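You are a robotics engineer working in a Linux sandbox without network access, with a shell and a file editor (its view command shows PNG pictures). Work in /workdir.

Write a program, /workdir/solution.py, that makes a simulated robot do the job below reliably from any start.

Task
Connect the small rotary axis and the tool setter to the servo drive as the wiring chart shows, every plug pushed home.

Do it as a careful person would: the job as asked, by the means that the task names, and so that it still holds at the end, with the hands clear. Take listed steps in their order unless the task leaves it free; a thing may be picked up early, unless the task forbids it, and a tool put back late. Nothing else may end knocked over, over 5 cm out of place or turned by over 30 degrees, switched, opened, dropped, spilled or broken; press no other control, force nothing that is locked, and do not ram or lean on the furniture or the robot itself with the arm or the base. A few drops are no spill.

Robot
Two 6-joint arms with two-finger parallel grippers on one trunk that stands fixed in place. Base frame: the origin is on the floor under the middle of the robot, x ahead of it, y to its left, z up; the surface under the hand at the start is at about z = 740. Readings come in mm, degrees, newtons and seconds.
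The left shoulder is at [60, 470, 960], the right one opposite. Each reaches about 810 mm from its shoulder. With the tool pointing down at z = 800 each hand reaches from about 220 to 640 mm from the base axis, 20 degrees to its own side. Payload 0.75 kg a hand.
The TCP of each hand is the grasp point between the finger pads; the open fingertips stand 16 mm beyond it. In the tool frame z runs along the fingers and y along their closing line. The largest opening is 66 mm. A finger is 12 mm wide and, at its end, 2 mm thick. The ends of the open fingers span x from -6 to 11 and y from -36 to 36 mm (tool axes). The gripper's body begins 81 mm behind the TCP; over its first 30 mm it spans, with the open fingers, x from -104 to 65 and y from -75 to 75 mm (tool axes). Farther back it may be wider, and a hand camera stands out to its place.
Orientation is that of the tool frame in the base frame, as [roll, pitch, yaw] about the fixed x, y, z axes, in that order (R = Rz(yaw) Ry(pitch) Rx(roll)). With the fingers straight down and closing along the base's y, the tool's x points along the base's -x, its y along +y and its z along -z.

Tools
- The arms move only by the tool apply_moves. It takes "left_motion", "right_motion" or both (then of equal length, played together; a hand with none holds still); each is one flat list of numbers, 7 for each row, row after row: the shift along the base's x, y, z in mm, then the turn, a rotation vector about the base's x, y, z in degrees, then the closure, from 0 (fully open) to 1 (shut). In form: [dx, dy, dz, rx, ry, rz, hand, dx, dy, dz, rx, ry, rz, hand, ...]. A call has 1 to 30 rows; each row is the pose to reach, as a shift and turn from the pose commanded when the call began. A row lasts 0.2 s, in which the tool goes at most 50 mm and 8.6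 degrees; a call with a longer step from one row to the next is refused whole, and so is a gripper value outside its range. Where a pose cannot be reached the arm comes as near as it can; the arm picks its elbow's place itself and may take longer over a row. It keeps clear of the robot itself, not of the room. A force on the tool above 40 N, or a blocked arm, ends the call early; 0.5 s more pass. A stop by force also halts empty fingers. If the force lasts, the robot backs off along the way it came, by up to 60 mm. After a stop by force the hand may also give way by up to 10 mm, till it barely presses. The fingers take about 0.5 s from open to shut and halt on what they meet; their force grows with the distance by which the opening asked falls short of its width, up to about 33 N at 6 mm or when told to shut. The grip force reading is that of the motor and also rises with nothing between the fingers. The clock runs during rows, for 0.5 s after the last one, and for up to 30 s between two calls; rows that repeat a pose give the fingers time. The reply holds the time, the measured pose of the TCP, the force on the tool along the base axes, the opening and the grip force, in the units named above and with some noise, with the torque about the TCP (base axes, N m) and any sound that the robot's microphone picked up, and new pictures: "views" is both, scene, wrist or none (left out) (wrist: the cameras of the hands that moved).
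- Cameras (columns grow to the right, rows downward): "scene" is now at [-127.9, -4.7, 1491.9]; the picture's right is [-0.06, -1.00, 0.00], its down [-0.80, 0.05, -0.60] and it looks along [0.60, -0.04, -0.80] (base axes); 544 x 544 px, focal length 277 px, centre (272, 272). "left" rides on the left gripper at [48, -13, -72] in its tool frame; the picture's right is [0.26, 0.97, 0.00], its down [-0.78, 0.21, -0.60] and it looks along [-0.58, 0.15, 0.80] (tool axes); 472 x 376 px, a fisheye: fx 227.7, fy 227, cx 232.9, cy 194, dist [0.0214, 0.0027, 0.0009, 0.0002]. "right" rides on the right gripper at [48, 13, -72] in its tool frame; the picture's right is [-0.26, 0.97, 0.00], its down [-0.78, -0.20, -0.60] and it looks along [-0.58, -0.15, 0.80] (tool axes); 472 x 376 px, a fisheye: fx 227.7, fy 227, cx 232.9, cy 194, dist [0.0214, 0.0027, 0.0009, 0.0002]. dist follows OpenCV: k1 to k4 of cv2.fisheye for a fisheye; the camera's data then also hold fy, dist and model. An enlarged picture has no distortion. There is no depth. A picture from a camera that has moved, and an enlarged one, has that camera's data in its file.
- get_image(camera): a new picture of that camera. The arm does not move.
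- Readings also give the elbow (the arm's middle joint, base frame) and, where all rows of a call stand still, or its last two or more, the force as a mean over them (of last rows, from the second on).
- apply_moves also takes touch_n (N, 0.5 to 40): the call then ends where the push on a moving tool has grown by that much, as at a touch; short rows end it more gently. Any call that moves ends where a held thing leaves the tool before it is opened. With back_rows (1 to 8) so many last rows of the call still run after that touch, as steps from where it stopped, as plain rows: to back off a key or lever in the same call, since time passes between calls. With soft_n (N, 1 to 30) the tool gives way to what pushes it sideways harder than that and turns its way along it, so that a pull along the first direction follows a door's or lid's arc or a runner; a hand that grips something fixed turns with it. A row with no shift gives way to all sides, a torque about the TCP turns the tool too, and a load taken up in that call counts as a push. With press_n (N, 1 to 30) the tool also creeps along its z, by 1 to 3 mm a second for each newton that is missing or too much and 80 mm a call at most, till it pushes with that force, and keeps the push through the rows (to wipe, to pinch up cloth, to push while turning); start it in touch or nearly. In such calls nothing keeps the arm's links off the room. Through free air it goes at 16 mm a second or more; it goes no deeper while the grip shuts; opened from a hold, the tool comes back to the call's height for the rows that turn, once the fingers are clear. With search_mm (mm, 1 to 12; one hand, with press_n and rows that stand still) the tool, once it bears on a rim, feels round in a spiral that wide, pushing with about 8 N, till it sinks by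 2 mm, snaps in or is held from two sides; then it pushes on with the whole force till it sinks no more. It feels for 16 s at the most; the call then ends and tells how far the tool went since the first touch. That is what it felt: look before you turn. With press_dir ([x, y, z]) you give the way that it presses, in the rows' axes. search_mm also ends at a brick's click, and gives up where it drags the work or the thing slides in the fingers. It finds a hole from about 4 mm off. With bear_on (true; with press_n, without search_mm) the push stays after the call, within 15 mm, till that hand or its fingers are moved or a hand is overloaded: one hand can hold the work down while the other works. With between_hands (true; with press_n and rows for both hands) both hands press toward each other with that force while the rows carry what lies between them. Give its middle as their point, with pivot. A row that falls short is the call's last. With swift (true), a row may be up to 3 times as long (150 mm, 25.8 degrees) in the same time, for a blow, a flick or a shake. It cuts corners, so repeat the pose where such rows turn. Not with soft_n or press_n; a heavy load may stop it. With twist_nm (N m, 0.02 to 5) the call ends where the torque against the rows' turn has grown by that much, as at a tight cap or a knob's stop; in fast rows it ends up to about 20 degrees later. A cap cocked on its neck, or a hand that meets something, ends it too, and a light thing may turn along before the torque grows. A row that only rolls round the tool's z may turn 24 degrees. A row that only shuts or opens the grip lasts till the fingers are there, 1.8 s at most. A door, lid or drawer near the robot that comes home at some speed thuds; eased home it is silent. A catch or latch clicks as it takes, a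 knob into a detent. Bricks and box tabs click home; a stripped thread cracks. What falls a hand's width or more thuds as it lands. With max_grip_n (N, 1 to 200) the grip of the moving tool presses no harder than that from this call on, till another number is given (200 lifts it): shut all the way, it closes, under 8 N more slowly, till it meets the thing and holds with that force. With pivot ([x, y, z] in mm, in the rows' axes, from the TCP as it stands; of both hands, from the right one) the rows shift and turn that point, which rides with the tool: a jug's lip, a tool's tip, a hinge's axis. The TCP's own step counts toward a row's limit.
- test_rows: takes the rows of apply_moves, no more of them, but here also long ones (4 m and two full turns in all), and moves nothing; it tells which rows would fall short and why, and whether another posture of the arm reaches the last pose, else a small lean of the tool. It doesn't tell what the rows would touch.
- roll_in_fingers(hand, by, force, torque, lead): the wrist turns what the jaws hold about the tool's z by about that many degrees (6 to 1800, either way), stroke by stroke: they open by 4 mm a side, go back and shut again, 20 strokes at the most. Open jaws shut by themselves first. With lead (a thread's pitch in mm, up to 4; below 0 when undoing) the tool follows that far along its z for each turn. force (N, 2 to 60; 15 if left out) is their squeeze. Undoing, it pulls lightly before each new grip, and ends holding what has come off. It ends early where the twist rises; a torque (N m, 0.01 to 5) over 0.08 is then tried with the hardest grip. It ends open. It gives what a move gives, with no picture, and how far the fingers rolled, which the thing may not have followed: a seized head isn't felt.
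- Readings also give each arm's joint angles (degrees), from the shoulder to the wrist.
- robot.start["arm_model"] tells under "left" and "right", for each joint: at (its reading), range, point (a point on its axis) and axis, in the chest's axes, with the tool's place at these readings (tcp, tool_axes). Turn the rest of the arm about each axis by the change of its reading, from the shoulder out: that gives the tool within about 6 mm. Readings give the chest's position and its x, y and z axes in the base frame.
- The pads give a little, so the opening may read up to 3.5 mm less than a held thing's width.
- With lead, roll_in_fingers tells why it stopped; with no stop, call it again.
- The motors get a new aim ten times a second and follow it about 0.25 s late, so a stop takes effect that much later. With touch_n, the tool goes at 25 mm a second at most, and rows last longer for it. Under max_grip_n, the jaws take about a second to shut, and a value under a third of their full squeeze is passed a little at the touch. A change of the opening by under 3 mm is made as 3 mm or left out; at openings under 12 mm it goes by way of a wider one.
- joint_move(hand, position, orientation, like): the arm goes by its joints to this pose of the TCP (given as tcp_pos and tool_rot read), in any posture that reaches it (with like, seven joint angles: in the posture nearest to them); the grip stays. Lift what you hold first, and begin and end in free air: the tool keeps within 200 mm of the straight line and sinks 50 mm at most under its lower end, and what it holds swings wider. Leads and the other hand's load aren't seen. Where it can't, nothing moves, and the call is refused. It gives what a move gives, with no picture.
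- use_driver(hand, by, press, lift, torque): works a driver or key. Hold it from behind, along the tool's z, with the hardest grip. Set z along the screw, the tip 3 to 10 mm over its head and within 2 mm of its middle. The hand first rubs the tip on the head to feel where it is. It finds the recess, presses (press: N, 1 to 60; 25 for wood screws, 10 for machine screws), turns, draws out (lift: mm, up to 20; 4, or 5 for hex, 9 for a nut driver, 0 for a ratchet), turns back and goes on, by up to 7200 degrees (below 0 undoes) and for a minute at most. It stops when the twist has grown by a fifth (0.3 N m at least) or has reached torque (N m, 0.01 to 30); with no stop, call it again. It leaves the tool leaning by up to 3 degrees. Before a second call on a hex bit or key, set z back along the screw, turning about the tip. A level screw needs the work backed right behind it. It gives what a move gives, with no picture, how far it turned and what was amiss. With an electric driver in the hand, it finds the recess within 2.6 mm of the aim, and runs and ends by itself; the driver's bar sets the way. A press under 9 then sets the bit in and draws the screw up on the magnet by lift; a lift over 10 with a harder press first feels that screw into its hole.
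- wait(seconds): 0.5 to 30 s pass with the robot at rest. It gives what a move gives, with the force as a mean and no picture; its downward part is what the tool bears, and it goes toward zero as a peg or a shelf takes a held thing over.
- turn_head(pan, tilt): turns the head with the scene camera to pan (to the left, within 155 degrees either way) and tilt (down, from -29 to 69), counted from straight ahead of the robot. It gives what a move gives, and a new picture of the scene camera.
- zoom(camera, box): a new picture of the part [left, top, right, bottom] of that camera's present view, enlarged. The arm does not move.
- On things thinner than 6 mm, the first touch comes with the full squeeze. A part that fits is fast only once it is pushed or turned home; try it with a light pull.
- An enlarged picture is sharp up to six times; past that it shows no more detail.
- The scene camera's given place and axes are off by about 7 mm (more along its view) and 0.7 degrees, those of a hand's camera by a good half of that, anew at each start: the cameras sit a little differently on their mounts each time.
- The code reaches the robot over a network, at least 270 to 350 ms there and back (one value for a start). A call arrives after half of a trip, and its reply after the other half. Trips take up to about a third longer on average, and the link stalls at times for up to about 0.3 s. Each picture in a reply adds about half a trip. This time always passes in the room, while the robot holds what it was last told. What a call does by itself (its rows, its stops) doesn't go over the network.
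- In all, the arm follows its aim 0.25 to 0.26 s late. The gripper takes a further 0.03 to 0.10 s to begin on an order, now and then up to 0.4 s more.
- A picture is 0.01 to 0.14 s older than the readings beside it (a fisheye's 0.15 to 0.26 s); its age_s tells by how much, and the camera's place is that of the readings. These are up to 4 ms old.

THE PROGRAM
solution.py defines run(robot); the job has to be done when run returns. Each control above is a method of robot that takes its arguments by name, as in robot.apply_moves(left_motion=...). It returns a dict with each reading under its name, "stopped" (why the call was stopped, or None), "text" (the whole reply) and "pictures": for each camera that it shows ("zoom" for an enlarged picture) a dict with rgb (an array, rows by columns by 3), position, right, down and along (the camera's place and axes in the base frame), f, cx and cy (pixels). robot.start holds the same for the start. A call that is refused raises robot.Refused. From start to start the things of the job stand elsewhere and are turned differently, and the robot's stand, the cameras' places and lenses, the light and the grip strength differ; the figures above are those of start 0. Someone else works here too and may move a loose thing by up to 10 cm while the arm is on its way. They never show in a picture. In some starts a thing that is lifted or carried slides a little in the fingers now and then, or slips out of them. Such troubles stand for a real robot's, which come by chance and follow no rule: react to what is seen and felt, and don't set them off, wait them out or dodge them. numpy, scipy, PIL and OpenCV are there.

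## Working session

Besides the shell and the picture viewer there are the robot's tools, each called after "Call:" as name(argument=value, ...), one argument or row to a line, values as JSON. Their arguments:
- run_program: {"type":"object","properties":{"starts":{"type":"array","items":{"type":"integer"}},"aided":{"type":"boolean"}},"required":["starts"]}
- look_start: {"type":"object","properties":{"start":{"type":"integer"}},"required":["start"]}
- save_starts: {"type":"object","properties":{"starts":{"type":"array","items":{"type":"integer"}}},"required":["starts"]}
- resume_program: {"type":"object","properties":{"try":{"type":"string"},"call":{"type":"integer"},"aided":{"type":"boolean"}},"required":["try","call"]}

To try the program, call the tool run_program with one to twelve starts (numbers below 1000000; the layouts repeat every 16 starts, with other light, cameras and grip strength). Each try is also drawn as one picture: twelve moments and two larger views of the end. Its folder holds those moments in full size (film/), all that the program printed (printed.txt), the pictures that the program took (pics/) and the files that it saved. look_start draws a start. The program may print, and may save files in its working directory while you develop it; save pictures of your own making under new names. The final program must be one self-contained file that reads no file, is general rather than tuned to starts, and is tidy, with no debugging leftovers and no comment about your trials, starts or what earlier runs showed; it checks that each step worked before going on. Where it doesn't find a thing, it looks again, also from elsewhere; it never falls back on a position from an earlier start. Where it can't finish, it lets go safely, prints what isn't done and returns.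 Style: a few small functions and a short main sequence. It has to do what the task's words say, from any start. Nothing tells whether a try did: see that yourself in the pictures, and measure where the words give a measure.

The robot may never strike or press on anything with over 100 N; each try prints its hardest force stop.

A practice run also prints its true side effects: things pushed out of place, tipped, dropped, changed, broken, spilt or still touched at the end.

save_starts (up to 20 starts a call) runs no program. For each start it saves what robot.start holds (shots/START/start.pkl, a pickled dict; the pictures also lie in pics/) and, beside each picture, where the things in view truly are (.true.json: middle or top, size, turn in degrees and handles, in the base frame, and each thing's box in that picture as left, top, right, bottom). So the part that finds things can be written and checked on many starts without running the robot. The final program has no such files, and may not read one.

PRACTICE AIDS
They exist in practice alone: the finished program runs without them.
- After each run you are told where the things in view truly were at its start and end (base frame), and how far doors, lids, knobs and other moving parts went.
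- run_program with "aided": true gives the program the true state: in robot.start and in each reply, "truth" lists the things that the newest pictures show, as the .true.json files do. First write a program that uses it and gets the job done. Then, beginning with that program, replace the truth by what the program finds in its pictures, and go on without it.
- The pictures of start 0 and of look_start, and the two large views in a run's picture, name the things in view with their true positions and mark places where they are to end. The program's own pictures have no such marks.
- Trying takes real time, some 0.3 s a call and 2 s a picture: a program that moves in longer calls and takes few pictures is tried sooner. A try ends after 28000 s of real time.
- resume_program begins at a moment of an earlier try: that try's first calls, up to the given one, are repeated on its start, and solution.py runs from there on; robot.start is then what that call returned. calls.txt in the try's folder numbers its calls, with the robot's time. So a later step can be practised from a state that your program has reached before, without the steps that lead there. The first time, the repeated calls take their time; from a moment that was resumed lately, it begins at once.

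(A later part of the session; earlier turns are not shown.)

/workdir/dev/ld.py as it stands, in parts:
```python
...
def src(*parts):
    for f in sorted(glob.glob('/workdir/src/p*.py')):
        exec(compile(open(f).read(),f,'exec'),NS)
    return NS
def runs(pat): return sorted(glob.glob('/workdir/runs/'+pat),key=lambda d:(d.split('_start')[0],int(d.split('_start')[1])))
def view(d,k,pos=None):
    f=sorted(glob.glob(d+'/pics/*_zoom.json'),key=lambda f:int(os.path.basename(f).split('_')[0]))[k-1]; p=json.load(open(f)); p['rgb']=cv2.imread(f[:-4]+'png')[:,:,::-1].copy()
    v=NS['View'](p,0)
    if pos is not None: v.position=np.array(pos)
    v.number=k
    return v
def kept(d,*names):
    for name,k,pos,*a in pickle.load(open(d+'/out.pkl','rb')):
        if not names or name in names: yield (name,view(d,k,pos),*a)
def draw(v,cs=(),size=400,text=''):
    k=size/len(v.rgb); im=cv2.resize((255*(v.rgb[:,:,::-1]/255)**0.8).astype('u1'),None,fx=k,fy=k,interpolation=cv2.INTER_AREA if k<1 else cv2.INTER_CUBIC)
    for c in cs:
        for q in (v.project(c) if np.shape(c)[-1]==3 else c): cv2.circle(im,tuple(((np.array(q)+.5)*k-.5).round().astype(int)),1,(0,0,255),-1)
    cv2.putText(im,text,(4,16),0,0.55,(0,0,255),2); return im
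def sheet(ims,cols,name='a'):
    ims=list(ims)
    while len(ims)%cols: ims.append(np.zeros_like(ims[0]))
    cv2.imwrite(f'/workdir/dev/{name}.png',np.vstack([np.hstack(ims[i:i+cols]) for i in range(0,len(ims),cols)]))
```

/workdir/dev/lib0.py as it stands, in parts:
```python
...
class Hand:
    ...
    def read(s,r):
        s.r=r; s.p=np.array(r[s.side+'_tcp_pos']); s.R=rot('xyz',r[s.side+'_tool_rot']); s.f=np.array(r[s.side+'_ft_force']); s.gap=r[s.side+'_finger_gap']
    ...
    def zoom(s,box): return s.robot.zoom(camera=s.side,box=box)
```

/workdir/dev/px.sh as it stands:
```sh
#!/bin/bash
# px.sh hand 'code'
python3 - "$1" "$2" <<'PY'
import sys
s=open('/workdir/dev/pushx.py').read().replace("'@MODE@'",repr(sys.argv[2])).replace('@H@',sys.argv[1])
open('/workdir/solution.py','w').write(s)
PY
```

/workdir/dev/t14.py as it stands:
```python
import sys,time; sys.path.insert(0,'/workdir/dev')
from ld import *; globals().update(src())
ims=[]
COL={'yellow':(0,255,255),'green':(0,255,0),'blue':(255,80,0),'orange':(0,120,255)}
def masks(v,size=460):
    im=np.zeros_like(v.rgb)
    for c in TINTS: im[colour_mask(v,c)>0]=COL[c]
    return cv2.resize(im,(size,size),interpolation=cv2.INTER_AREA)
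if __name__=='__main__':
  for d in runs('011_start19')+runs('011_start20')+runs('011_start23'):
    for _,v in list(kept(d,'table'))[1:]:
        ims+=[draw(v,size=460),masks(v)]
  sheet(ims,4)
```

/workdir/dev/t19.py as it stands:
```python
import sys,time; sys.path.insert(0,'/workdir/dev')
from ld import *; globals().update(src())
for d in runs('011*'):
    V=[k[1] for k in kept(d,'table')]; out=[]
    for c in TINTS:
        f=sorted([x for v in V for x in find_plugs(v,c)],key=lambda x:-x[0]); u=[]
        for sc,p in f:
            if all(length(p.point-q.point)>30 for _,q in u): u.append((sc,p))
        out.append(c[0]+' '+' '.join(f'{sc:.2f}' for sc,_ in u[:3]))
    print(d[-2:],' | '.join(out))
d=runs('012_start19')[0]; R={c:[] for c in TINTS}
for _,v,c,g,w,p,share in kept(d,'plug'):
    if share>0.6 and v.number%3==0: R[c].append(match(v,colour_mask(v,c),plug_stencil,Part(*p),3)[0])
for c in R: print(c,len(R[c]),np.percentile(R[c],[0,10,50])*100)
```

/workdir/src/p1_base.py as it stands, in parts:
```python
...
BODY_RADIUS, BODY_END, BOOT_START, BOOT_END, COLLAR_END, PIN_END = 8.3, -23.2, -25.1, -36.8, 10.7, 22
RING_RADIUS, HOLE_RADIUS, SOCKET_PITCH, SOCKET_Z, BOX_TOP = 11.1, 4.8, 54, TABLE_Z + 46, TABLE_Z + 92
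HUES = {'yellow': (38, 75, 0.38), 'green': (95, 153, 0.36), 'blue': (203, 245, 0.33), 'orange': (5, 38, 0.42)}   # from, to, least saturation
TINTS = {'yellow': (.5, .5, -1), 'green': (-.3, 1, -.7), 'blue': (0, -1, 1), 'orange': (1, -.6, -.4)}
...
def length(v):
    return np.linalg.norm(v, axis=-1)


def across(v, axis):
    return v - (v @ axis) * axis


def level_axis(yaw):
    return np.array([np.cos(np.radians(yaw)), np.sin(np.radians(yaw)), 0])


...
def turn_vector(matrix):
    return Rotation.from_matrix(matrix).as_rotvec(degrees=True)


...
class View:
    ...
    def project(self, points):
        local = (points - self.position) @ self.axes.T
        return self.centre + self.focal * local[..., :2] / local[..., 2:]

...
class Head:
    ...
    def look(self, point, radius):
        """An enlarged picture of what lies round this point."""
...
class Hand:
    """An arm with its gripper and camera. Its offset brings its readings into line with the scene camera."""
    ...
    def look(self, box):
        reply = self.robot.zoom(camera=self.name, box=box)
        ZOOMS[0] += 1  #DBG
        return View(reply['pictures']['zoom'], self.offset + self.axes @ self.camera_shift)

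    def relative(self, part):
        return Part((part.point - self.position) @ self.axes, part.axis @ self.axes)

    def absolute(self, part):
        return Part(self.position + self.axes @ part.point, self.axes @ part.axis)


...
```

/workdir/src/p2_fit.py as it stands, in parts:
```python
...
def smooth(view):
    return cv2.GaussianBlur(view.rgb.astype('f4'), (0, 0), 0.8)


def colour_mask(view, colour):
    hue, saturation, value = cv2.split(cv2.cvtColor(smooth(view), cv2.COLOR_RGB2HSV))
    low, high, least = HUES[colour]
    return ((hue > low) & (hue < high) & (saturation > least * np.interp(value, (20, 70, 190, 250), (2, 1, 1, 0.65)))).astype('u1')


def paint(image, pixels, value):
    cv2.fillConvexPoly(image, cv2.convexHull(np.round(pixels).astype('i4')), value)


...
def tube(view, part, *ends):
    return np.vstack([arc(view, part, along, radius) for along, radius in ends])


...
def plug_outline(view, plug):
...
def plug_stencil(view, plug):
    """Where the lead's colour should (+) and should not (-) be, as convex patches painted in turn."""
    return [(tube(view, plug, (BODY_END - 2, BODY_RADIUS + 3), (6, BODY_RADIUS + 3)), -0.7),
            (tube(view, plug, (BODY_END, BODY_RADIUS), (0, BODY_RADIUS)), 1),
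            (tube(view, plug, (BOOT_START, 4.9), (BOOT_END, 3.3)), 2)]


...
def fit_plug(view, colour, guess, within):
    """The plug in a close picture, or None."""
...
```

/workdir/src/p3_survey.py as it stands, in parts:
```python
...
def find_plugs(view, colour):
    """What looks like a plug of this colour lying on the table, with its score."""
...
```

View /workdir/dev/a.png

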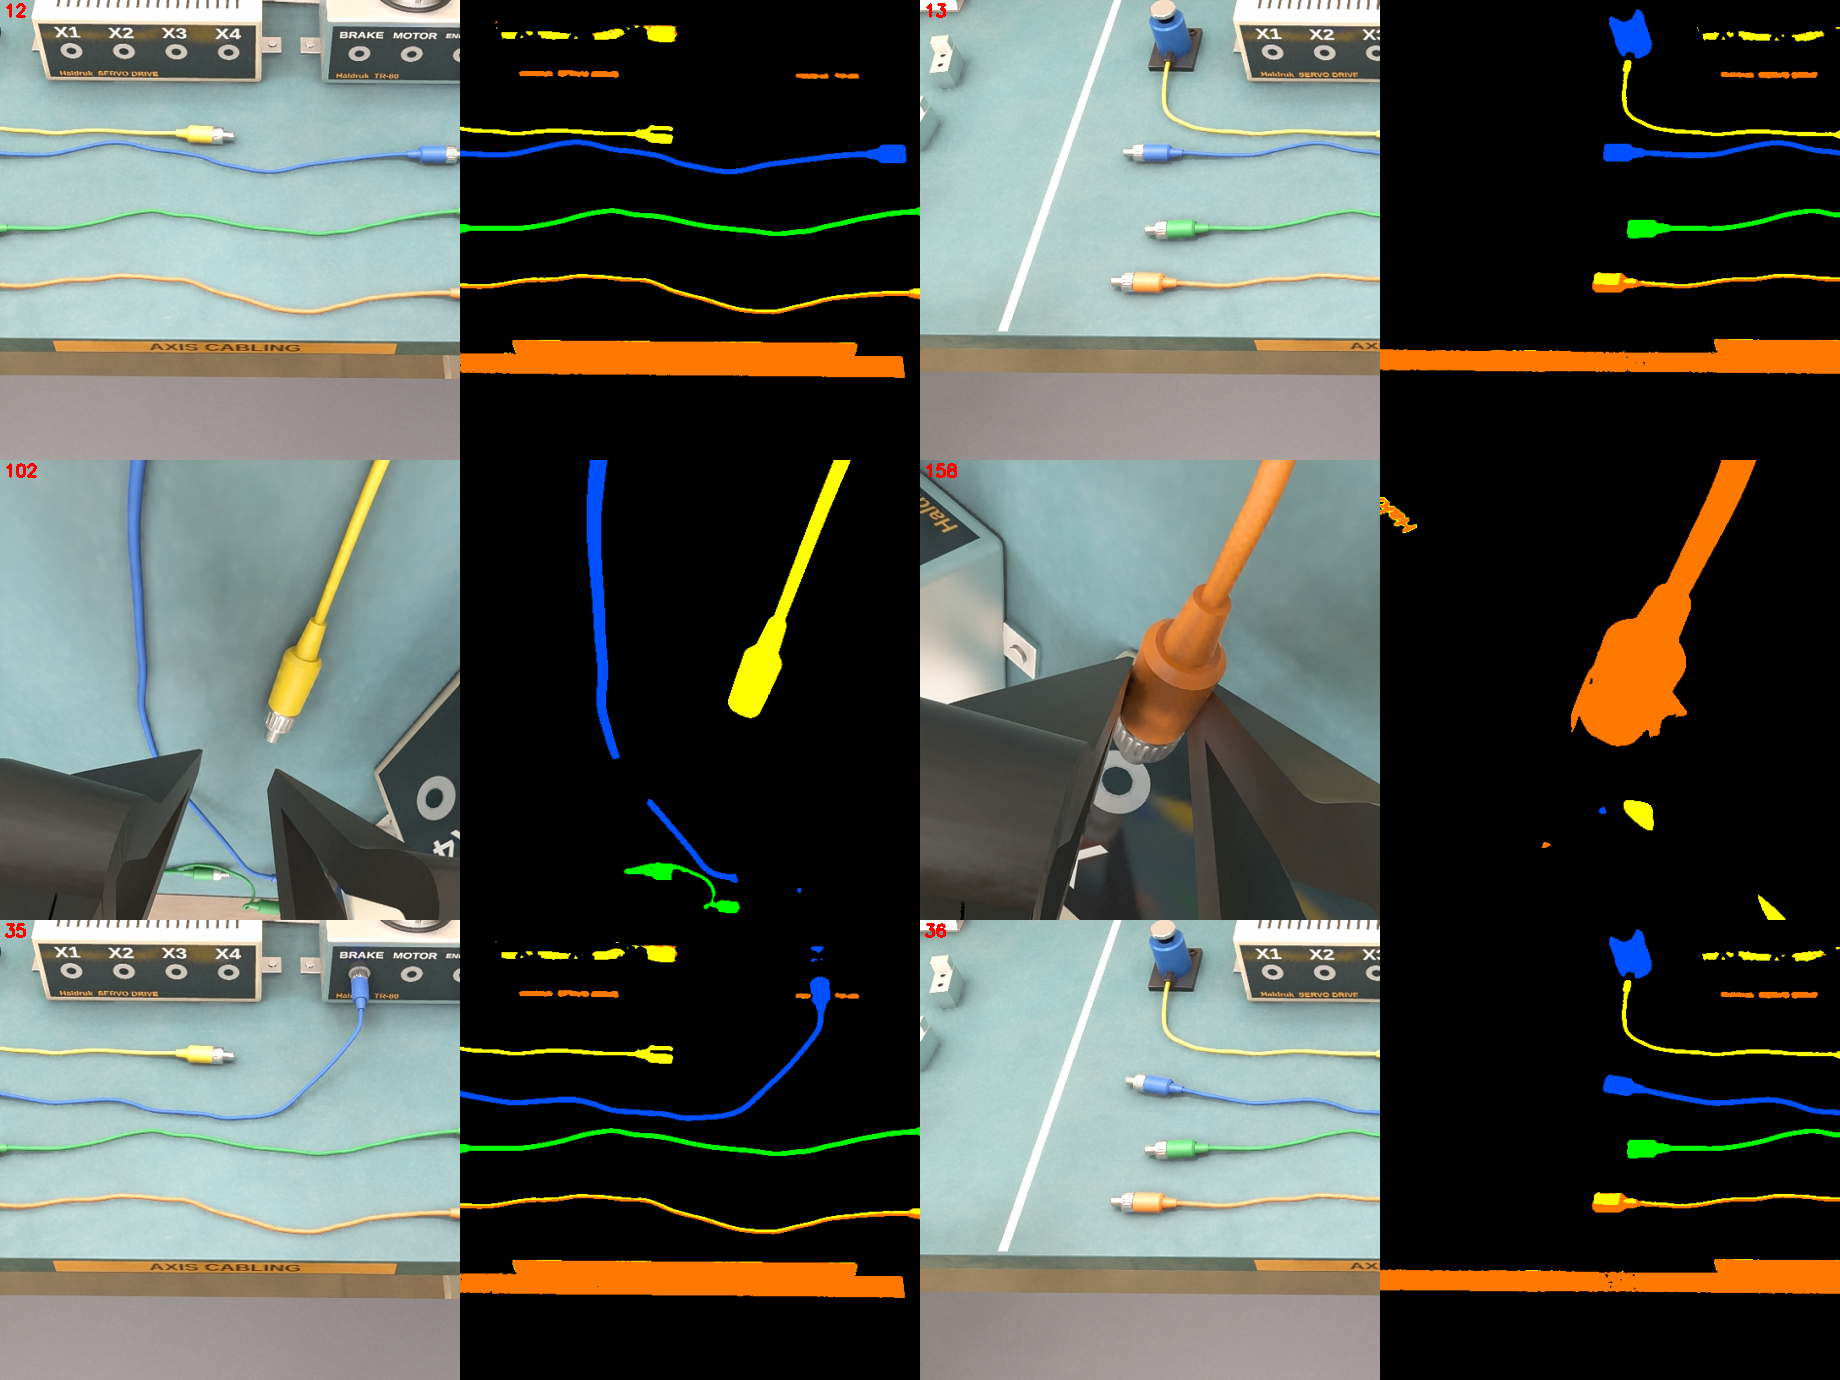

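```bash
cd /workdir; cat > dev/t20.py <<'EOF'
import sys,time; sys.path.insert(0,'/workdir/dev')
from ld import *; globals().update(src())
for d in runs('011_start20')+runs('011_start19'):
    V=[k[1] for k in kept(d,'table')]
    for k,v in enumerate(V):
        print([(round(sc,2),p.point[:2].round()) for sc,p in find_plugs(v,'orange') if sc>0.6])
d=runs('012_start19')[0]
for n,c in ((13,'orange'),(12,'yellow'),(11,'orange')):
    v=view(d,n); hsv=cv2.cvtColor(smooth(v),cv2.COLOR_RGB2HSV)
    for sc,p in find_plugs(v,c):
        if sc>0.2:
            m=np.zeros(hsv.shape[:2],'u1'); paint(m,v.project(tube(v,p,(-21,7),(-2,7))),1); print(n,c,sc,p.point,np.percentile(hsv[m>0]*[1,100,1],[5,25,50,75,95],axis=0).T.ravel())
v=view(d,102); hsv=cv2.cvtColor(smooth(v),cv2.COLOR_RGB2HSV); print(np.percentile(hsv[colour_mask(v,'yellow')>0]*[1,100,1],[5,25,50,75,95],axis=0).T.ravel())
EOF
python3 dev/t20.py
```

```text
[(0.7, array([ 218., -239.])), (0.69, array([217., -61.])), (0.85, array([ 218., -149.])), (0.8, array([ 219., -182.])), (0.75, array([ 218., -113.])), (0.94, array([ 325., -214.])), (0.92, array([ 218., -126.]))]
[(0.7, array([217., -63.]))]
[(0.75, array([215., 352.])), (0.75, array([215., 323.])), (0.77, array([215., 312.])), (0.76, array([216., 299.])), (0.76, array([216., 255.])), (0.74, array([215., 415.])), (0.75, array([215., 383.])), (0.92, array([328., 287.]))]
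[(0.75, array([ 233., -262.])), (0.74, array([ 234., -129.])), (0.93, array([ 234., -153.])), (0.88, array([ 234., -217.])), (0.77, array([ 234., -235.]))]
[(0.75, array([238., 198.]))]
[(0.77, array([240., 395.])), (0.77, array([240., 359.])), (0.77, array([239., 313.])), (0.76, array([239., 297.])), (0.76, array([239., 257.])), (0.77, array([239., 245.])), (0.76, array([239., 234.]))]
13 orange 0.7665817737579346 [240.1 381.9 748.3] [ 34.3  34.7  35.   35.4  36.   44.4  44.8  45.3  45.9  46.8 124.6 126.8 129.1 131.8 134.2]
13 orange 0.7692265510559082 [239.2 323.5 748.3] [ 34.4  34.9  35.3  35.7  36.3  45.2  45.7  46.   46.4  46.7 124.7 126.4 128.1 129.6 131.8]
13 orange 0.7544198036193848 [239.2 299.3 748.3] [ 34.3  34.8  35.2  35.5  36.   43.5  44.3  44.8  45.5  46.  129.7 131.5 132.8 134.3 137.8]
13 orange 0.7497348189353943 [241.  428.5 748.3] [ 33.3  33.8  34.1  34.5  35.   43.2  43.7  44.1  44.5  45.  136.6 138.1 139.2 140.9 143.9]
13 orange 0.7526054978370667 [240.2 397.6 748.3] [ 33.6  34.1  34.4  34.8  35.4  43.2  43.6  43.9  44.1  44.6 139.6 141.1 142.2 143.  144.1]
13 orange 0.7574054002761841 [238.4 257.  748.3] [ 34.5  35.   35.4  35.7  36.3  42.5  42.9  43.2  43.7  44.2 130.5 131.7 132.7 134.  135.6]
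13 orange 0.7450863122940063 [238.3 226.5 748.3] [ 33.8  34.3  34.6  35.   35.6  42.4  42.9  43.3  44.   44.9 129.7 131.4 132.4 133.6 135. ]
13 orange 0.7515501379966736 [238.3 234.2 748.3] [ 33.5  34.1  34.5  34.8  35.5  43.1  43.7  44.   44.3  44.9 129.5 130.9 131.9 133.2 136.3]
13 orange 0.3289105296134949 [317.8 259.3 748.3] [ 21.5  26.1  34.8  45.4 167.8   7.8  31.   49.5  70.5  81.6  82.9 175.5 244.8 253.8 254.9]
12 yellow 0.7252090573310852 [490.9  50.8 748.3] [ 46.1  58.1  59.7  60.   60.3  18.7  25.7  37.9  64.5  79.  225.2 253.9 254.6 254.8 255. ]
12 yellow 0.6731727123260498 [635.1  50.6 748.3] [ 38.2  39.5  40.   40.4  41.   47.6  56.3  59.   61.2  63.5  86.5  96.2  98.6 100.9 104. ]
12 yellow 0.3819054961204529 [636.6 104.6 748.3] [ 37.8  38.8  39.6  44.2  69.5   5.7  16.8  40.1  48.7  57.2  58.5  72.6  83.7  93.2 213.1]
12 yellow 0.24191749095916748 [637.3 214.6 748.3] [ 38.3  40.   41.5  47.3  69.6   2.7  12.   23.9  45.6  57.1  58.4  69.8  90.3 117.6 230.6]
11 orange 0.8378827571868896 [ 232.5 -336.4  748.3] [ 27.1  28.3  30.4  30.9  31.4  44.3  45.3  49.5  50.4  51.3 112.3 120.9 125.8 128.2 130.3]
11 orange 0.7894430160522461 [ 234.8 -140.2  748.3] [ 31.6  32.3  32.7  33.2  33.8  46.5  47.2  47.7  48.3  48.9 119.1 120.5 121.7 122.9 124.9]
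11 orange 0.38674405217170715 [ 239.8 -166.3  748.3] [ 30.6  31.   31.6  33.   34.3  33.8  35.3  48.9  50.2  51.5 116.6 121.1 127.8 154.7 159. ]
11 orange 0.7728990912437439 [ 233.1 -261.1  748.3] [ 29.9  30.5  30.9  31.4  32.2  45.6  50.7  52.2  52.8  53.7 119.5 121.1 122.8 130.3 166.9]
11 orange 0.861086905002594 [ 233.9 -219.3  748.3] [ 31.6  32.2  32.8  33.3  34.   44.4  45.2  45.6  46.   46.6 133.4 136.6 140.3 165.7 171.8]
11 orange 0.919934093952179 [ 234.5 -153.5  748.3] [ 31.5  32.1  32.4  32.8  33.4  47.4  47.9  48.3  48.7  49.1 118.8 119.9 121.3 122.8 125.2]
11 orange 0.21954470872879028 [ 470.9 -379.8  748.3] [ 25.   25.5  26.   26.3  26.7  33.9  35.   35.9  37.3  38.  209.2 211.1 212.8 215.2 217.5]
[ 45.6  46.6  47.4  50.2  55.5  51.6  69.3  76.4  82.6  86.5 129.1 207.2 244.  254.3 255. ]
```

```bash
cd /workdir; python3 - <<'EOF'
s=open('src/p2_fit.py').read()
a=s.index('def colour_mask'); b=s.index('def paint')
s=s[:a]+'''def colour_mask(view, colour):
    hue, saturation, value = cv2.split(cv2.cvtColor(smooth(view), cv2.COLOR_RGB2HSV))
    low, high, least = HUES[colour]
    glare = np.interp(value, (225, 252), (0, 1))   # bleaches all colours and turns orange toward yellow
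    return ((hue > low) & (hue < high + 12 * glare) & (saturation > least * (1 - glare / 2)) & (saturation * value > 14)).astype('u1')


'''+s[b:]
s=s.replace("(tube(view, plug, (BODY_END - 2, BODY_RADIUS + 3), (6, BODY_RADIUS + 3)), -0.7)","(tube(view, plug, (BOOT_END + 2, BODY_RADIUS + 3), (COLLAR_END, BODY_RADIUS + 3)), -0.8)")
open('src/p2_fit.py','w').write(s)
s=open('src/p1_base.py').read()
s=s.replace("'green': (95, 153, 0.36)","'green': (95, 150, 0.36)")
open('src/p1_base.py','w').write(s)
EOF
python3 - <<'EOF'
s=open('/workdir/dev/t19.py').read()
s=s.replace("for d in runs('011*'):\n    V=[k[1] for k in kept(d,'table')]; out=[]","for d in runs('011*')+runs('012*'):\n    V=[k[1] for k in kept(d,'table')][:3]; out=[]").replace("for x in find_plugs(v,c)]","for x in find_plugs(v,c) if x[1].point[0]<600]")
open('/workdir/dev/t19.py','w').write(s)
EOF
python3 dev/t19.py
```

```text
16 y 0.91 0.48 0.33 | g 0.93 0.93 | b 0.93 0.92 0.17 | o 0.92 0.92 0.48
17 y 0.94 0.48 0.30 | g 0.93 0.93 | b 0.93 0.92 0.56 | o 0.96 0.95 0.58
18 y 0.91 0.53 0.50 | g 0.92 0.90 0.58 | b 0.92 0.91 0.58 | o 0.94 0.94 0.57
19 y 0.91 0.33 0.25 | g 0.90 0.90 0.62 | b 0.91 0.90 0.57 | o 0.94 0.94 0.82
20 y 0.88 0.60 0.55 | g 0.94 0.94 | b 0.93 0.92 0.61 | o 0.93 0.92 0.80
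21 y 0.91 0.37 0.37 | g 0.93 0.92 | b 0.92 0.90 0.72 | o 0.94 0.93 0.61
22 y 0.90 0.54 | g 0.93 0.92 0.56 | b 0.94 0.92 0.57 | o 0.92 0.92 0.57
23 y 0.86 0.60 0.60 | g 0.91 0.91 0.56 | b 0.92 0.92 0.59 | o 0.92 0.91 0.38
19 y 0.86 0.36 0.35 | g 0.92 0.91 0.61 | b 0.92 0.90 0.56 | o 0.91 0.82 0.76
yellow 9 [86.5 86.6 88.6]
green 11 [84.8 85.3 87.1]
blue 27 [83.  83.3 89.3]
orange 32 [84.2 85.9 88.4]
```

```bash
cd /workdir; sed -i "s/'orange': (5, 38, 0.42)/'orange': (5, 38, 0.55)/; s/'yellow': (38, 75, 0.38)/'yellow': (38, 75, 0.44)/" src/p1_base.py; python3 dev/t19.py; cat > dev/t20.py <<'EOF'
import sys,time; sys.path.insert(0,'/workdir/dev')
from t14 import *
ims=[]
for d in runs('011_start21')+runs('011_start20')+runs('012*'):
    for _,v in list(kept(d,'table'))[:3]:
        for c in TINTS:
            for sc,p in find_plugs(v,c):
                if 0.6<sc<0.87 and p.point[0]<600:
                    u,w=v.project(p.point).astype(int); im=draw(v,plug_outline(v,p),len(v.rgb)); im=np.pad(im,((80,80),(80,80),(0,0)))[w:w+160,u:u+160]; im=cv2.resize(im,(300,300)); cv2.putText(im,f'{d[-9:]} {c} {sc:.2f}',(2,15),0,0.5,(0,0,255),2); ims.append(im)
sheet(ims,6)
EOF
python3 dev/t20.py
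```

```text
16 y 0.91 0.31 | g 0.93 0.93 | b 0.93 0.92 0.17 | o 0.91 0.90 0.41
17 y 0.94 0.40 0.27 | g 0.93 0.93 | b 0.93 0.92 0.56 | o 0.92 0.91 0.60
18 y 0.93 0.48 0.29 | g 0.92 0.90 0.58 | b 0.92 0.91 0.58 | o 0.93 0.92 0.30
19 y 0.91 0.32 | g 0.90 0.90 0.62 | b 0.91 0.90 0.57 | o 0.90 0.89 0.63
20 y 0.89 0.52 0.40 | g 0.94 0.94 | b 0.93 0.92 0.61 | o 0.91 0.90 0.66
21 y 0.91 0.30 | g 0.93 0.92 | b 0.92 0.90 0.72 | o 0.91 0.90 0.63
22 y 0.92 | g 0.93 0.92 0.56 | b 0.94 0.92 0.57 | o 0.92 0.91 0.56
23 y 0.89 0.59 0.57 | g 0.91 0.91 0.56 | b 0.92 0.92 0.59 | o 0.92 0.91 0.58
19 y 0.81 0.36 0.34 | g 0.92 0.91 0.61 | b 0.92 0.90 0.56 | o 0.87 0.69 0.65
yellow 9 [86.3 86.4 88.4]
green 11 [84.8 85.3 87.1]
blue 27 [83.  83.3 89.3]
orange 32 [84.7 86.8 88. ]
```

View /workdir/dev/a.png

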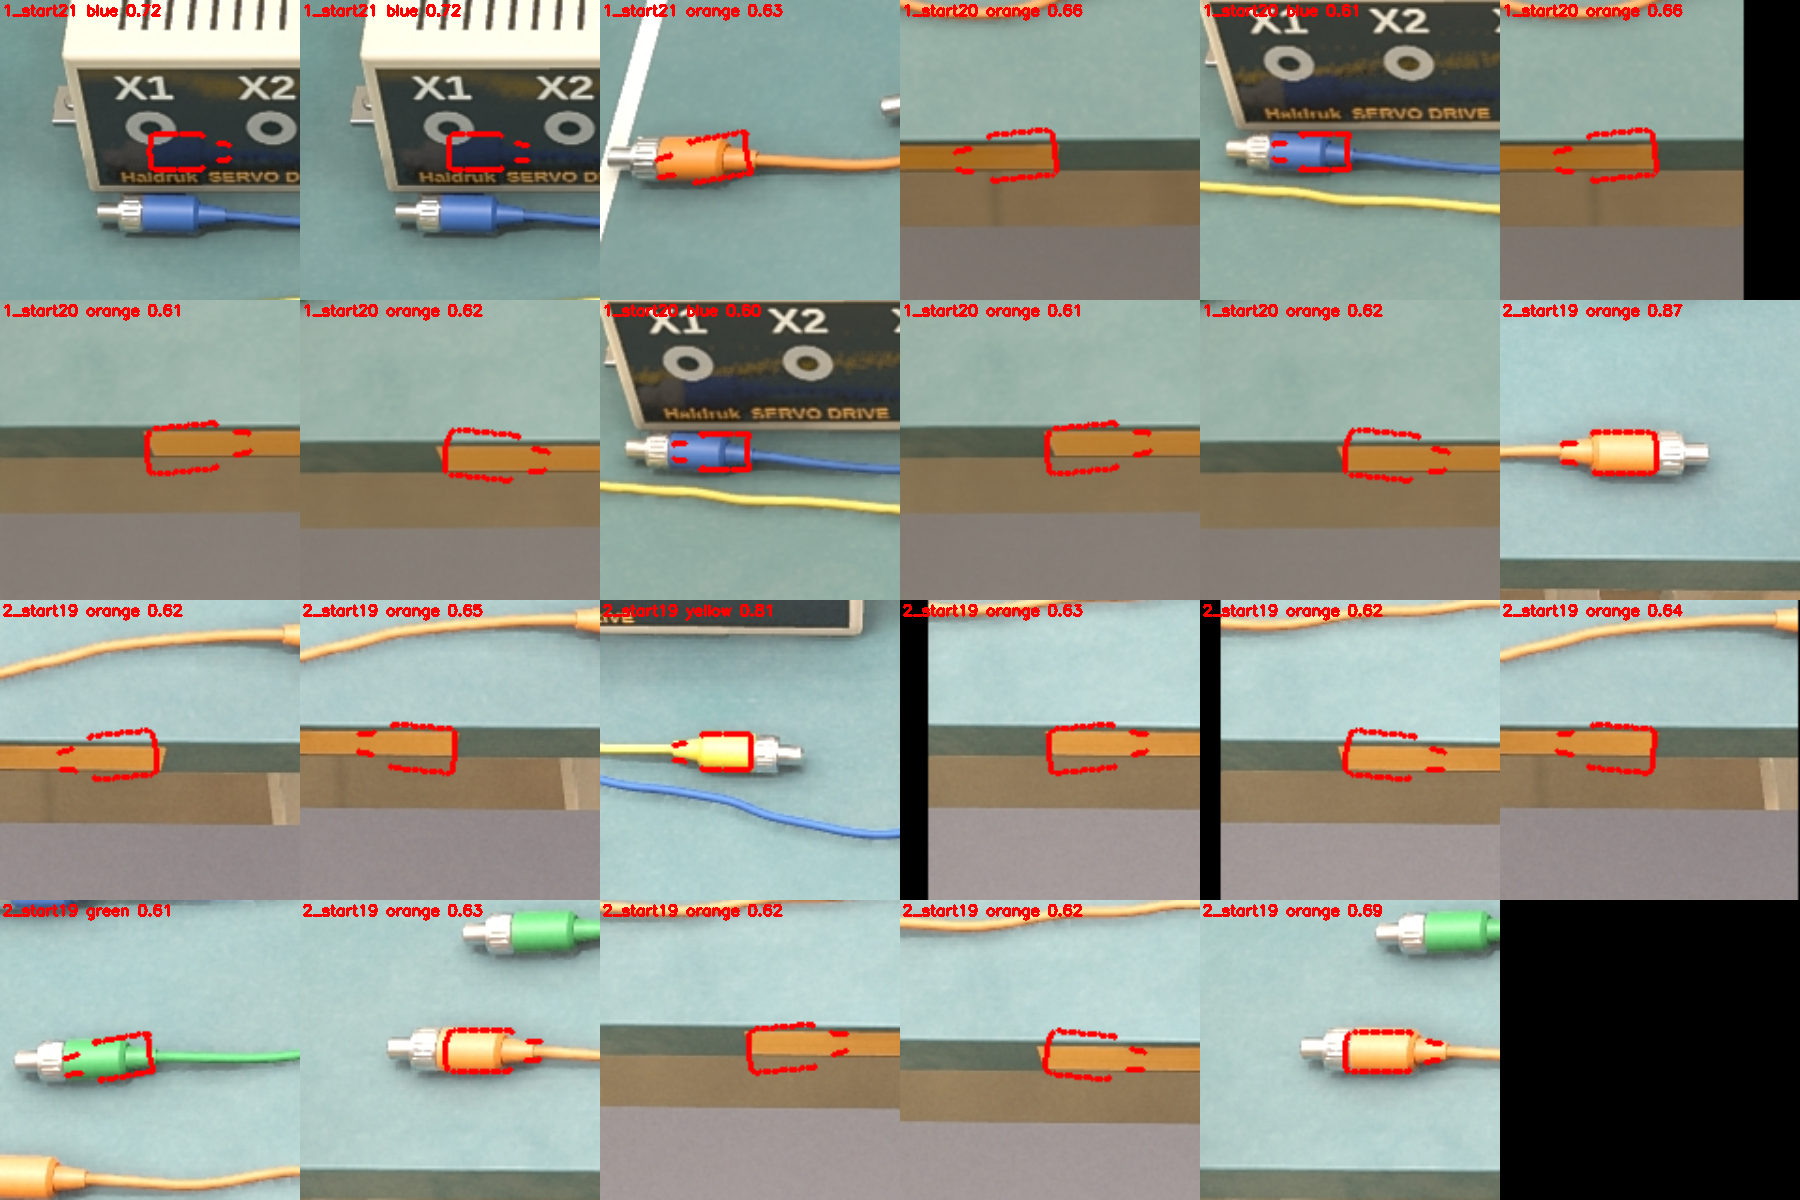

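```bash
cd /workdir; dev/px.sh left "
mv('search',still(5),press_n=10,press_dir=[1,0,0],search_mm=3,views='wrist')
for n in (15,19,22):
    r=mv('soft%d'%n,still(8),press_n=n,soft_n=1,press_dir=[1,0,0],views='wrist')
    if 'snap' in r['text']: break
mv('still',still(2),views='wrist')
mv('relax',still(8),press_n=1,soft_n=1,press_dir=[1,0,0],views='wrist')
mv('still',still(2),views='wrist')
mv('open',[[0,0,0,0,0,0,0.56]],views='wrist')
z=-55*R0.as_matrix()[:,2]
mv('up',[[*(z*k/2),0,0,0,0.56] for k in (1,2)],views='wrist')
robot.zoom(camera='left',box=[103, 0, 363, 260])
"
```

```text
(no output)
```

Call:
resume_program(
  try="012_start19",
  call=486,
  aided=true,
)

```text
start 19: the program ran to its end; ended at 696 s after 10 calls; force stops 0; side effects: none; picture: runs/019_start19/film.png
truly, at the start (base frame, mm): orange lead middle [301.0, 37.0, 743.0]; orange plug middle [304.0, 280.0, 748.0], turned -1.0 degrees; orange plug middle [298.0, -205.0, 748.0], turned -1.0 degrees; green lead middle [375.0, 20.0, 743.0]; green plug middle [361.0, 262.0, 748.0], turned 3.0 degrees; green plug middle [388.0, -223.0, 748.0], turned 3.0 degrees; blue lead middle [454.0, 61.0, 743.0]; blue plug middle [452.0, 303.0, 748.0], turned 0.0 degrees; blue plug middle [455.0, -182.0, 748.0], turned 0.0 degrees; yellow lead middle [498.0, 217.0, 744.0]; yellow plug middle [478.0, 50.0, 748.0], turned -3.0 degrees; stepped top jaw middle [393.0, 545.0, 760.0], turned 3.0 degrees; stepped top jaw middle [478.0, 545.0, 760.0], turned -4.0 degrees
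truly, at the end (base frame, mm): orange lead middle [353.0, 92.0, 753.0]; orange plug middle [292.0, 299.0, 749.0], turned -7.0 degrees; orange plug middle [532.0, 31.0, 787.0], turned 88.0 degrees; green lead middle [404.0, -220.0, 750.0]; green plug middle [454.0, -204.0, 749.0], turned -86.0 degrees; green plug middle [536.0, -214.0, 786.0], turned -75.0 degrees; blue lead middle [437.0, 77.0, 751.0]; blue plug middle [432.0, 315.0, 749.0], turned -21.0 degrees; blue plug middle [537.0, -106.0, 787.0], turned -178.0 degrees; yellow lead middle [481.0, 258.0, 753.0]; yellow plug middle [537.0, 191.0, 787.0], turned -104.0 degrees; wiring chart middle [777.0, 21.0, 873.0], turned -93.0 degrees; rest pad middle [427.0, -627.0, 761.0], turned -90.0 degrees; heel post middle [427.0, -669.0, 771.0], turned -90.0 degrees; locating pin middle [473.0, -627.0, 769.0], turned -90.0 degrees; pin holder middle [450.0, -690.0, 748.0], turned -90.0 degrees
```

```bash
cd /workdir; cat $(ls -d runs/* | tail -1)/log.txt;  dev/px.sh left "
mv('search',still(5),press_n=10,press_dir=[1,0,0],search_mm=3,views='wrist')
mv('open',[[0,0,0,0,0,0,0.56]],views='wrist')
z=-55*R0.as_matrix()[:,2]
mv('up',[[*(z*k/2),0,0,0,0.56] for k in (1,2)],views='wrist')
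robot.zoom(camera='left',box=[103, 0, 363, 260])
robot.wait(seconds=10)
mv('still',[[0,0,0,0,0,0,0.56]],views='wrist')
"
```

```text
search c [ 6.9 -0.5  0.7  0.6  0.7 -0.7] d [ 6.9 -0.5  0.7  0.6  0.7 -0.7] F [-4.6, 3.4, 6.8] true [533  28 787] [504  26 786] 95.0 92 STOP : it sank and bears again, or is the left tool went since the first touch: [6.2, -0.5, 0.8]
soft15 c [ 6.9 -0.5  0.7  0.6  0.7 -0.7] d [ 7.4  0.2 -0.7  1.1  1.8 -2.5] F [-7.8, -2.3, -4.7] true [533  28 786] [504  26 784] 97.0 94 
soft19 c [ 6.9 -0.5  0.7  0.6  0.7 -0.7] d [ 8.7  0.4 -0.7  1.5  3.1 -2.8] F [-16.4, -1.4, -6.3] true [533  28 786] [505  26 784] 97.0 94 
soft22 c [ 6.9 -0.5  0.7  0.6  0.7 -0.7] d [10.1  0.5 -1.5  1.6  3.5 -3.5] F [-19.9, -1.1, -3.1] true [534  27 786] [505  26 784] 98.0 95 
still c [ 6.9 -0.5  0.7  0.6  0.7 -0.7] d [10.2  0.7 -1.4  1.7  3.5 -3.7] F [-21.3, -1.9, -3.5] true [534  28 786] [505  26 784] 97.0 94 
relax c [ 6.9 -0.5  0.7  0.6  0.7 -0.7] d [ 9.9  1.3  0.8  1.6  3.1 -1.8] F [-11.0, -1.7, -3.8] true [533  29 788] [505  29 788] 91.0 90 
still c [ 6.9 -0.5  0.7  0.6  0.7 -0.7] d [10.   1.2  0.7  1.6  3.  -1.8] F [-12.1, 0.6, -0.2] true [533  29 788] [505  29 788] 91.0 90 
open c [ 6.9 -0.5  0.7  0.6  0.7 -0.7] d [20.7  9.3  2.2  1.5  2.  -1.2] F [-2.5, -0.2, -2.9] true [533  30 787] [505  30 786] 91.0 92 
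up c [-18.3  24.8  42.5   0.6   0.7  -0.7] d [ 4.7 37.  39.   1.4  2.  -0.4] F [3.7, -2.4, -0.7] true [532  31 787] [504  32 786] 88.0 92 
```

Call:
resume_program(
  try="012_start19",
  call=486,
  aided=true,
)

```text
start 19: the program ran to its end; ended at 696 s after 6 calls; force stops 0; side effects: none; picture: runs/020_start19/film.png
truly, at the start (base frame, mm): orange lead middle [301.0, 37.0, 743.0]; orange plug middle [304.0, 280.0, 748.0], turned -1.0 degrees; orange plug middle [298.0, -205.0, 748.0], turned -1.0 degrees; green lead middle [375.0, 20.0, 743.0]; green plug middle [361.0, 262.0, 748.0], turned 3.0 degrees; green plug middle [388.0, -223.0, 748.0], turned 3.0 degrees; blue lead middle [454.0, 61.0, 743.0]; blue plug middle [452.0, 303.0, 748.0], turned 0.0 degrees; blue plug middle [455.0, -182.0, 748.0], turned 0.0 degrees; yellow lead middle [498.0, 217.0, 744.0]; yellow plug middle [478.0, 50.0, 748.0], turned -3.0 degrees; stepped top jaw middle [393.0, 545.0, 760.0], turned 3.0 degrees; stepped top jaw middle [478.0, 545.0, 760.0], turned -4.0 degrees
truly, at the end (base frame, mm): orange lead middle [352.0, 92.0, 751.0]; orange plug middle [290.0, 298.0, 749.0], turned -8.0 degrees; orange plug middle [531.0, 31.0, 786.0], turned 90.0 degrees; green lead middle [404.0, -220.0, 750.0]; green plug middle [454.0, -204.0, 749.0], turned -86.0 degrees; green plug middle [536.0, -214.0, 786.0], turned -75.0 degrees; blue lead middle [437.0, 77.0, 751.0]; blue plug middle [432.0, 315.0, 749.0], turned -21.0 degrees; blue plug middle [537.0, -106.0, 787.0], turned -178.0 degrees; yellow lead middle [481.0, 258.0, 753.0]; yellow plug middle [537.0, 191.0, 787.0], turned -104.0 degrees; wiring chart middle [777.0, 21.0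, 873.0], turned -93.0 degrees; rest pad middle [427.0, -627.0, 761.0], turned -90.0 degrees; heel post middle [427.0, -669.0, 771.0], turned -90.0 degrees; locating pin middle [473.0, -627.0, 769.0], turned -90.0 degrees; pin holder middle [450.0, -690.0, 748.0], turned -90.0 degrees
```

```bash
cd /workdir; cat $(ls -d runs/* | tail -1)/log.txt; python3 - <<'EOF'
import cv2,glob,numpy as np
f=[sorted(glob.glob(d+'/pics/*zoom.png'))[-1] for d in sorted(glob.glob('/workdir/runs/*'))[-2:]]
print(f)
cv2.imwrite('/workdir/dev/a.png',np.hstack([cv2.resize(cv2.imread(x),(600,600)) for x in f]))
EOF
```

```text
search c [ 6.9 -0.5  0.7  0.6  0.7 -0.7] d [ 6.9 -0.5  0.7  0.6  0.7 -0.7] F [-4.6, 3.4, 6.8] true [533  28 787] [504  26 786] 95.0 92 STOP : it sank and bears again, or is the left tool went since the first touch: [6.2, -0.5, 0.8]
open c [ 6.9 -0.5  0.7  0.6  0.7 -0.7] d [ 7.   0.3  0.3  0.8  0.5 -0.6] F [1.3, -0.7, 0.6] true [533  28 787] [504  27 786] 94.0 92 
up c [-18.3  24.8  42.5   0.6   0.7  -0.7] d [-19.4  22.8  28.3   1.4   1.7  -0.8] F [3.2, -2.3, -1.0] true [531  31 786] [503  32 784] 90.0 94 
still c [-18.3  24.8  42.5   0.6   0.7  -0.7] d [-19.7  24.8  30.9   1.3   1.6  -0.7] F [2.4, -2.5, -1.2] true [531  31 786] [503  32 784] 90.0 94 
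['/workdir/runs/019_start19/pics/549_zoom.png', '/workdir/runs/020_start19/pics/543_zoom.png']
```

View /workdir/dev/a.png

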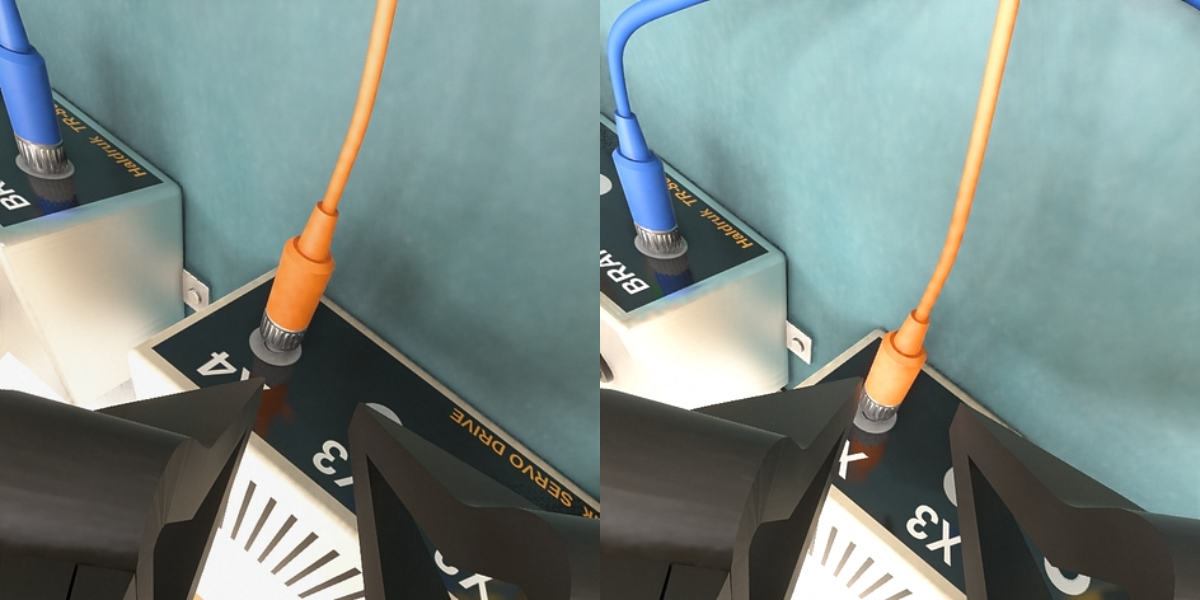

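```bash
cd /workdir; grep 'fingertips\|offset' runs/012_start19/log.txt; python3 - <<'EOF'
import sys; sys.path.insert(0,'/workdir/dev')
from ld import *; globals().update(src())
import re
d='runs/012_start19'; L=open(d+'/log.txt').read().split('\n')
C={l.split()[1]:int(l.split()[0]) for l in open(d+'/calls.txt') if 'apply' in l}
K=pickle.load(open(d+'/out.pkl','rb'))
S={}
for i,l in enumerate(L):
    if 'final miss' in l:
        j=max(k for k in range(i) if 'tip-ring' in L[k]); t=re.search(r't: ([\d.]+)',L[j+1]).group(1)
        n=int(re.search(r'#(\d+)',L[j-1]).group(1)); pl=[k for k in K if k[0]=='plug' and k[1]==n][0]; rg=[k for k in K if k[0]=='ring' and k[1]<=n and k[-1]>0.25][-1]
        P=[x for x in L[:i] if x.startswith('PLUG')][-1]
        S[C[t]]=(P.split()[2],P.split()[1],[list(map(float,v)) for v in pl[6]],[list(map(float,v)) for v in rg[5]])
        print(C[t],P[:90],L[j])
pickle.dump(S,open('dev/states.pkl','wb'))
EOF
```

```text
  fingertips left [-0.8 -1.2 -4.9] 1.24
offset left [15.  14.5 -5. ] [[573.3 199.3 786. ]
  fingertips right [-4.4 -3.2  2.3] 1.05
offset right [10.  16.7  1.2] [[ 568.6 -102.5  786. ]
52 PLUG blue right [ 568.6 -102.5  786. ] along -9 tilt 20 roll 0 then 15   tip-ring [-4.5 -0.1  0.1] angle [-0.  -0.4]
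83 PLUG blue right [ 568.6 -102.5  786. ] along -9 tilt 20 roll 0 then 15   tip-ring [-4.5 -0.7  0.8] angle [-0.1 -0.3]
149 PLUG green right [ 567.2 -211.8  786. ] along -9 tilt 20 roll 0 then 0   tip-ring [-1.6  1.8 12. ] angle [-0.1  0.9]
219 PLUG green right [ 567.2 -211.8  786. ] along -9 tilt 20 roll 0 then 0   tip-ring [-4.3 -1.  -0.5] angle [-0.1 -0.3]
274 PLUG green right [ 567.2 -211.8  786. ] along -9 tilt 28 roll -12 then 0   tip-ring [-4.2  0.4  2.1] angle [-0.1  1.6]
375 PLUG yellow left [573.3 199.3 786. ] along -9 tilt 20 roll 0 then 0   tip-ring [-4.8 -0.6 -0.3] angle [-0.  -0.2]
406 PLUG yellow left [573.3 199.3 786. ] along -9 tilt 20 roll 0 then 0   tip-ring [-3.5 -0.1  0.3] angle [-0.1 -0. ]
486 PLUG orange left [570.8  34.3 786. ] along -9 tilt 28 roll 0 then -30   tip-ring [-4.5 -0.  -0.3] angle [-0.3 -0.3]
517 PLUG orange left [570.8  34.3 786. ] along -9 tilt 28 roll 0 then -30   tip-ring [-5.2 -0.1  1.6] angle [-0.   0.2]
549 PLUG orange left [570.8  34.3 786. ] along -9 tilt 28 roll 0 then -30   tip-ring [-3.2  0.6 -2.1] angle [0.3 0. ]
606 PLUG orange left [570.8  34.3 786. ] along -9 tilt 20 roll -6 then -35   tip-ring [-3.4  0.3 -0.5] angle [0.3 0.3]
637 PLUG orange left [570.8  34.3 786. ] along -9 tilt 20 roll -6 then -35   tip-ring [-4.6  0.   2. ] angle [0.7 0.2]
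710 PLUG orange left [570.8  34.3 786. ] along -9 tilt 28 roll 0 then -30   tip-ring [-4.   0.2  0.5] angle [-0.  -0.2]
747 PLUG orange left [570.8  34.3 786. ] along -9 tilt 28 roll 0 then -30   tip-ring [-4.4 -0.4  1.5] angle [-0.6  0.3]
778 PLUG orange left [570.8  34.3 786. ] along -9 tilt 28 roll 0 then -30   tip-ring [-4.9 -0.  -0.7] angle [-0.4 -0.2]
831 PLUG orange left [570.8  34.3 786. ] along -9 tilt 28 roll 0 then -30   tip-ring [-4.9 -1.   0.9] angle [ 0.  -0.3]
864 PLUG orange left [570.8  34.3 786. ] along -9 tilt 28 roll 0 then -30   tip-ring [-4.2 -0.1  0.9] angle [-2.1  0.2]
895 PLUG orange left [570.8  34.3 786. ] along -9 tilt 28 roll 0 then -30   tip-ring [-4.4 -0.5 -1.7] angle [-0.1 -0. ]
955 PLUG blue left [571.6  89.2 786. ] along -9 tilt 20 roll 0 then -25   tip-ring [-5.6 -0.2  0.9] angle [-2.8 -0. ]
987 PLUG blue left [571.6  89.2 786. ] along -9 tilt 20 roll 0 then -25   tip-ring [-3.6  0.3  1.5] angle [-0.4 -0.3]
1016 PLUG blue left [571.6  89.2 786. ] along -9 tilt 20 roll 0 then -25   tip-ring [-3.6 -0.2 -1.6] angle [-0.3 -0.2]
1131 PLUG blue left [571.6  89.2 786. ] along -9 tilt 28 roll 0 then -20   tip-ring [-16.    4.1 -14.8] angle [  0.6 -25.5]
1163 PLUG blue left [571.6  89.2 786. ] along -9 tilt 28 roll 0 then -20   tip-ring [-24.2  -1.7  11.1] angle [1.1 0.4]
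```

```bash
cd /workdir; cat > dev/hx.py <<'EOF'
import sys,pickle,glob
S=pickle.load(open('/workdir/dev/states.pkl','rb'))[int(sys.argv[1])]
src=''.join(open(f).read() for f in sorted(glob.glob('/workdir/src/p*.py')))
src+=f'''
def _run(robot):
    name,colour,pl,rg={S!r}
    import types
    st=dict(robot.start); st.setdefault('chest position',[0,0,960])
    hand=Hand(robot,name); hand.opening=0
    hand.offset=np.array({{'left':[15,14.5,-5],'right':[10,16.7,1.2]}}[name]); hand.camera_shift=np.array({{'left':[-.8,-1.2,-4.9],'right':[-4.4,-3.2,2.3]}}[name])
    ring=Part(*map(np.array,rg)); n=level_axis(-0.9); p0=hand.position; A0=hand.axes
    plug=Part(np.array(pl[0])+3.5*n,np.array(pl[1])); G={{'held':hand.relative(plug)}}
    def mv(shift,turn=(0,0,0),rows=1,**k):
        r=np.linspace(0,[*shift,*turn,0],rows+1)[1:]; r[:,6]=1-hand.opening/66
        hand.reading=robot.apply_moves(**{{name+'_motion':r.ravel().tolist()}},**k); G['by']=np.array(shift,float); G['text']=[l for l in hand.reading['text'].split('\\n') if l.startswith(('heard','the','stopped'))]
        return 'snap' in hand.reading['text']
    def see(tag=''):
        v=hand.look(CLOSE_UP); plug=fit_plug(v,colour,hand.absolute(G['held']),8); LOG.pop(); G['held']=hand.relative(plug); tr=''
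        r=robot.get_image(camera=name); pl=[t for t in r.get('truth',[]) if colour+' plug' in t['name'] and length(np.array(t['centre'])-p0+hand.offset)<45]
        if pl: ld=[c for t in r['truth'] if t['name']==colour+' lead' for c in t['corners'] if length(np.array(c)-pl[0]['centre'])<35]; tr=f"true {{np.array(pl[0]['centre'],int)}} {{np.array(ld[0],int) if ld else ''}}"
        e=across(31*plug.axis,ring.axis)
        log(tag,'by',G.get('by'),'d',hand.position-p0,turn_vector(hand.axes@A0.T),'F',hand.force,'e',e[1:],'tip',plug.point+22*plug.axis-ring.point,'slip',(G['held'].point-PAD)@G['held'].axis,tr,*[t[:50] for t in G.get('text',[])])
        return e
    def give():
        r=across(hand.position-hand.offset-hand.shoulder,UP); d=length(r); r=r/d; t=np.cross(UP,r)
        return 0.4*(r@n)*r+2.0*(d/650)**2*(t@n)*t+0.3*(r@n)*UP
    exec({sys.argv[2]!r},{{**globals(),**locals()}})
'''
open('/workdir/solution.py','w').write(src)
EOF
python3 dev/hx.py 486 "
see('start')
mv((0,0,0),rows=5,press_n=10,press_dir=n.tolist(),search_mm=3); e=see('search')
for k in range(16):
    if mv(give()*2*(hand.force@n>-27)+e): break
    e=see('step')
see('end')
"
```

```text
(no output)
```

Call:
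resume_program(
  try="012_start19",
  call=486,
  aided=true,
)

```text
start 19: the program ran to its end; ended at 718 s after 55 calls; force stops 0; side effects: cb orange b is still touched; picture: runs/021_start19/film.png
truly, at the start (base frame, mm): orange lead middle [301.0, 37.0, 743.0]; orange plug middle [304.0, 280.0, 748.0], turned -1.0 degrees; orange plug middle [298.0, -205.0, 748.0], turned -1.0 degrees; green lead middle [375.0, 20.0, 743.0]; green plug middle [361.0, 262.0, 748.0], turned 3.0 degrees; green plug middle [388.0, -223.0, 748.0], turned 3.0 degrees; blue lead middle [454.0, 61.0, 743.0]; blue plug middle [452.0, 303.0, 748.0], turned 0.0 degrees; blue plug middle [455.0, -182.0, 748.0], turned 0.0 degrees; yellow lead middle [498.0, 217.0, 744.0]; yellow plug middle [478.0, 50.0, 748.0], turned -3.0 degrees; stepped top jaw middle [393.0, 545.0, 760.0], turned 3.0 degrees; stepped top jaw middle [478.0, 545.0, 760.0], turned -4.0 degrees
truly, at the end (base frame, mm): orange lead middle [355.0, 91.0, 753.0]; orange plug middle [291.0, 297.0, 749.0], turned -5.0 degrees; orange plug middle [538.0, 29.0, 788.0], turned 90.0 degrees; green lead middle [404.0, -220.0, 750.0]; green plug middle [454.0, -204.0, 749.0], turned -86.0 degrees; green plug middle [536.0, -214.0, 786.0], turned -75.0 degrees; blue lead middle [437.0, 77.0, 751.0]; blue plug middle [432.0, 315.0, 749.0], turned -21.0 degrees; blue plug middle [537.0, -106.0, 787.0], turned -178.0 degrees; yellow lead middle [481.0, 258.0, 753.0]; yellow plug middle [537.0, 191.0, 787.0], turned -104.0 degrees; wiring chart middle [777.0, 21.0, 873.0], turned -93.0 degrees; rest pad middle [427.0, -627.0, 761.0], turned -90.0 degrees; heel post middle [427.0, -669.0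, 771.0], turned -90.0 degrees; locating pin middle [473.0, -627.0, 769.0], turned -90.0 degrees; pin holder middle [450.0, -690.0, 748.0], turned -90.0 degrees
```

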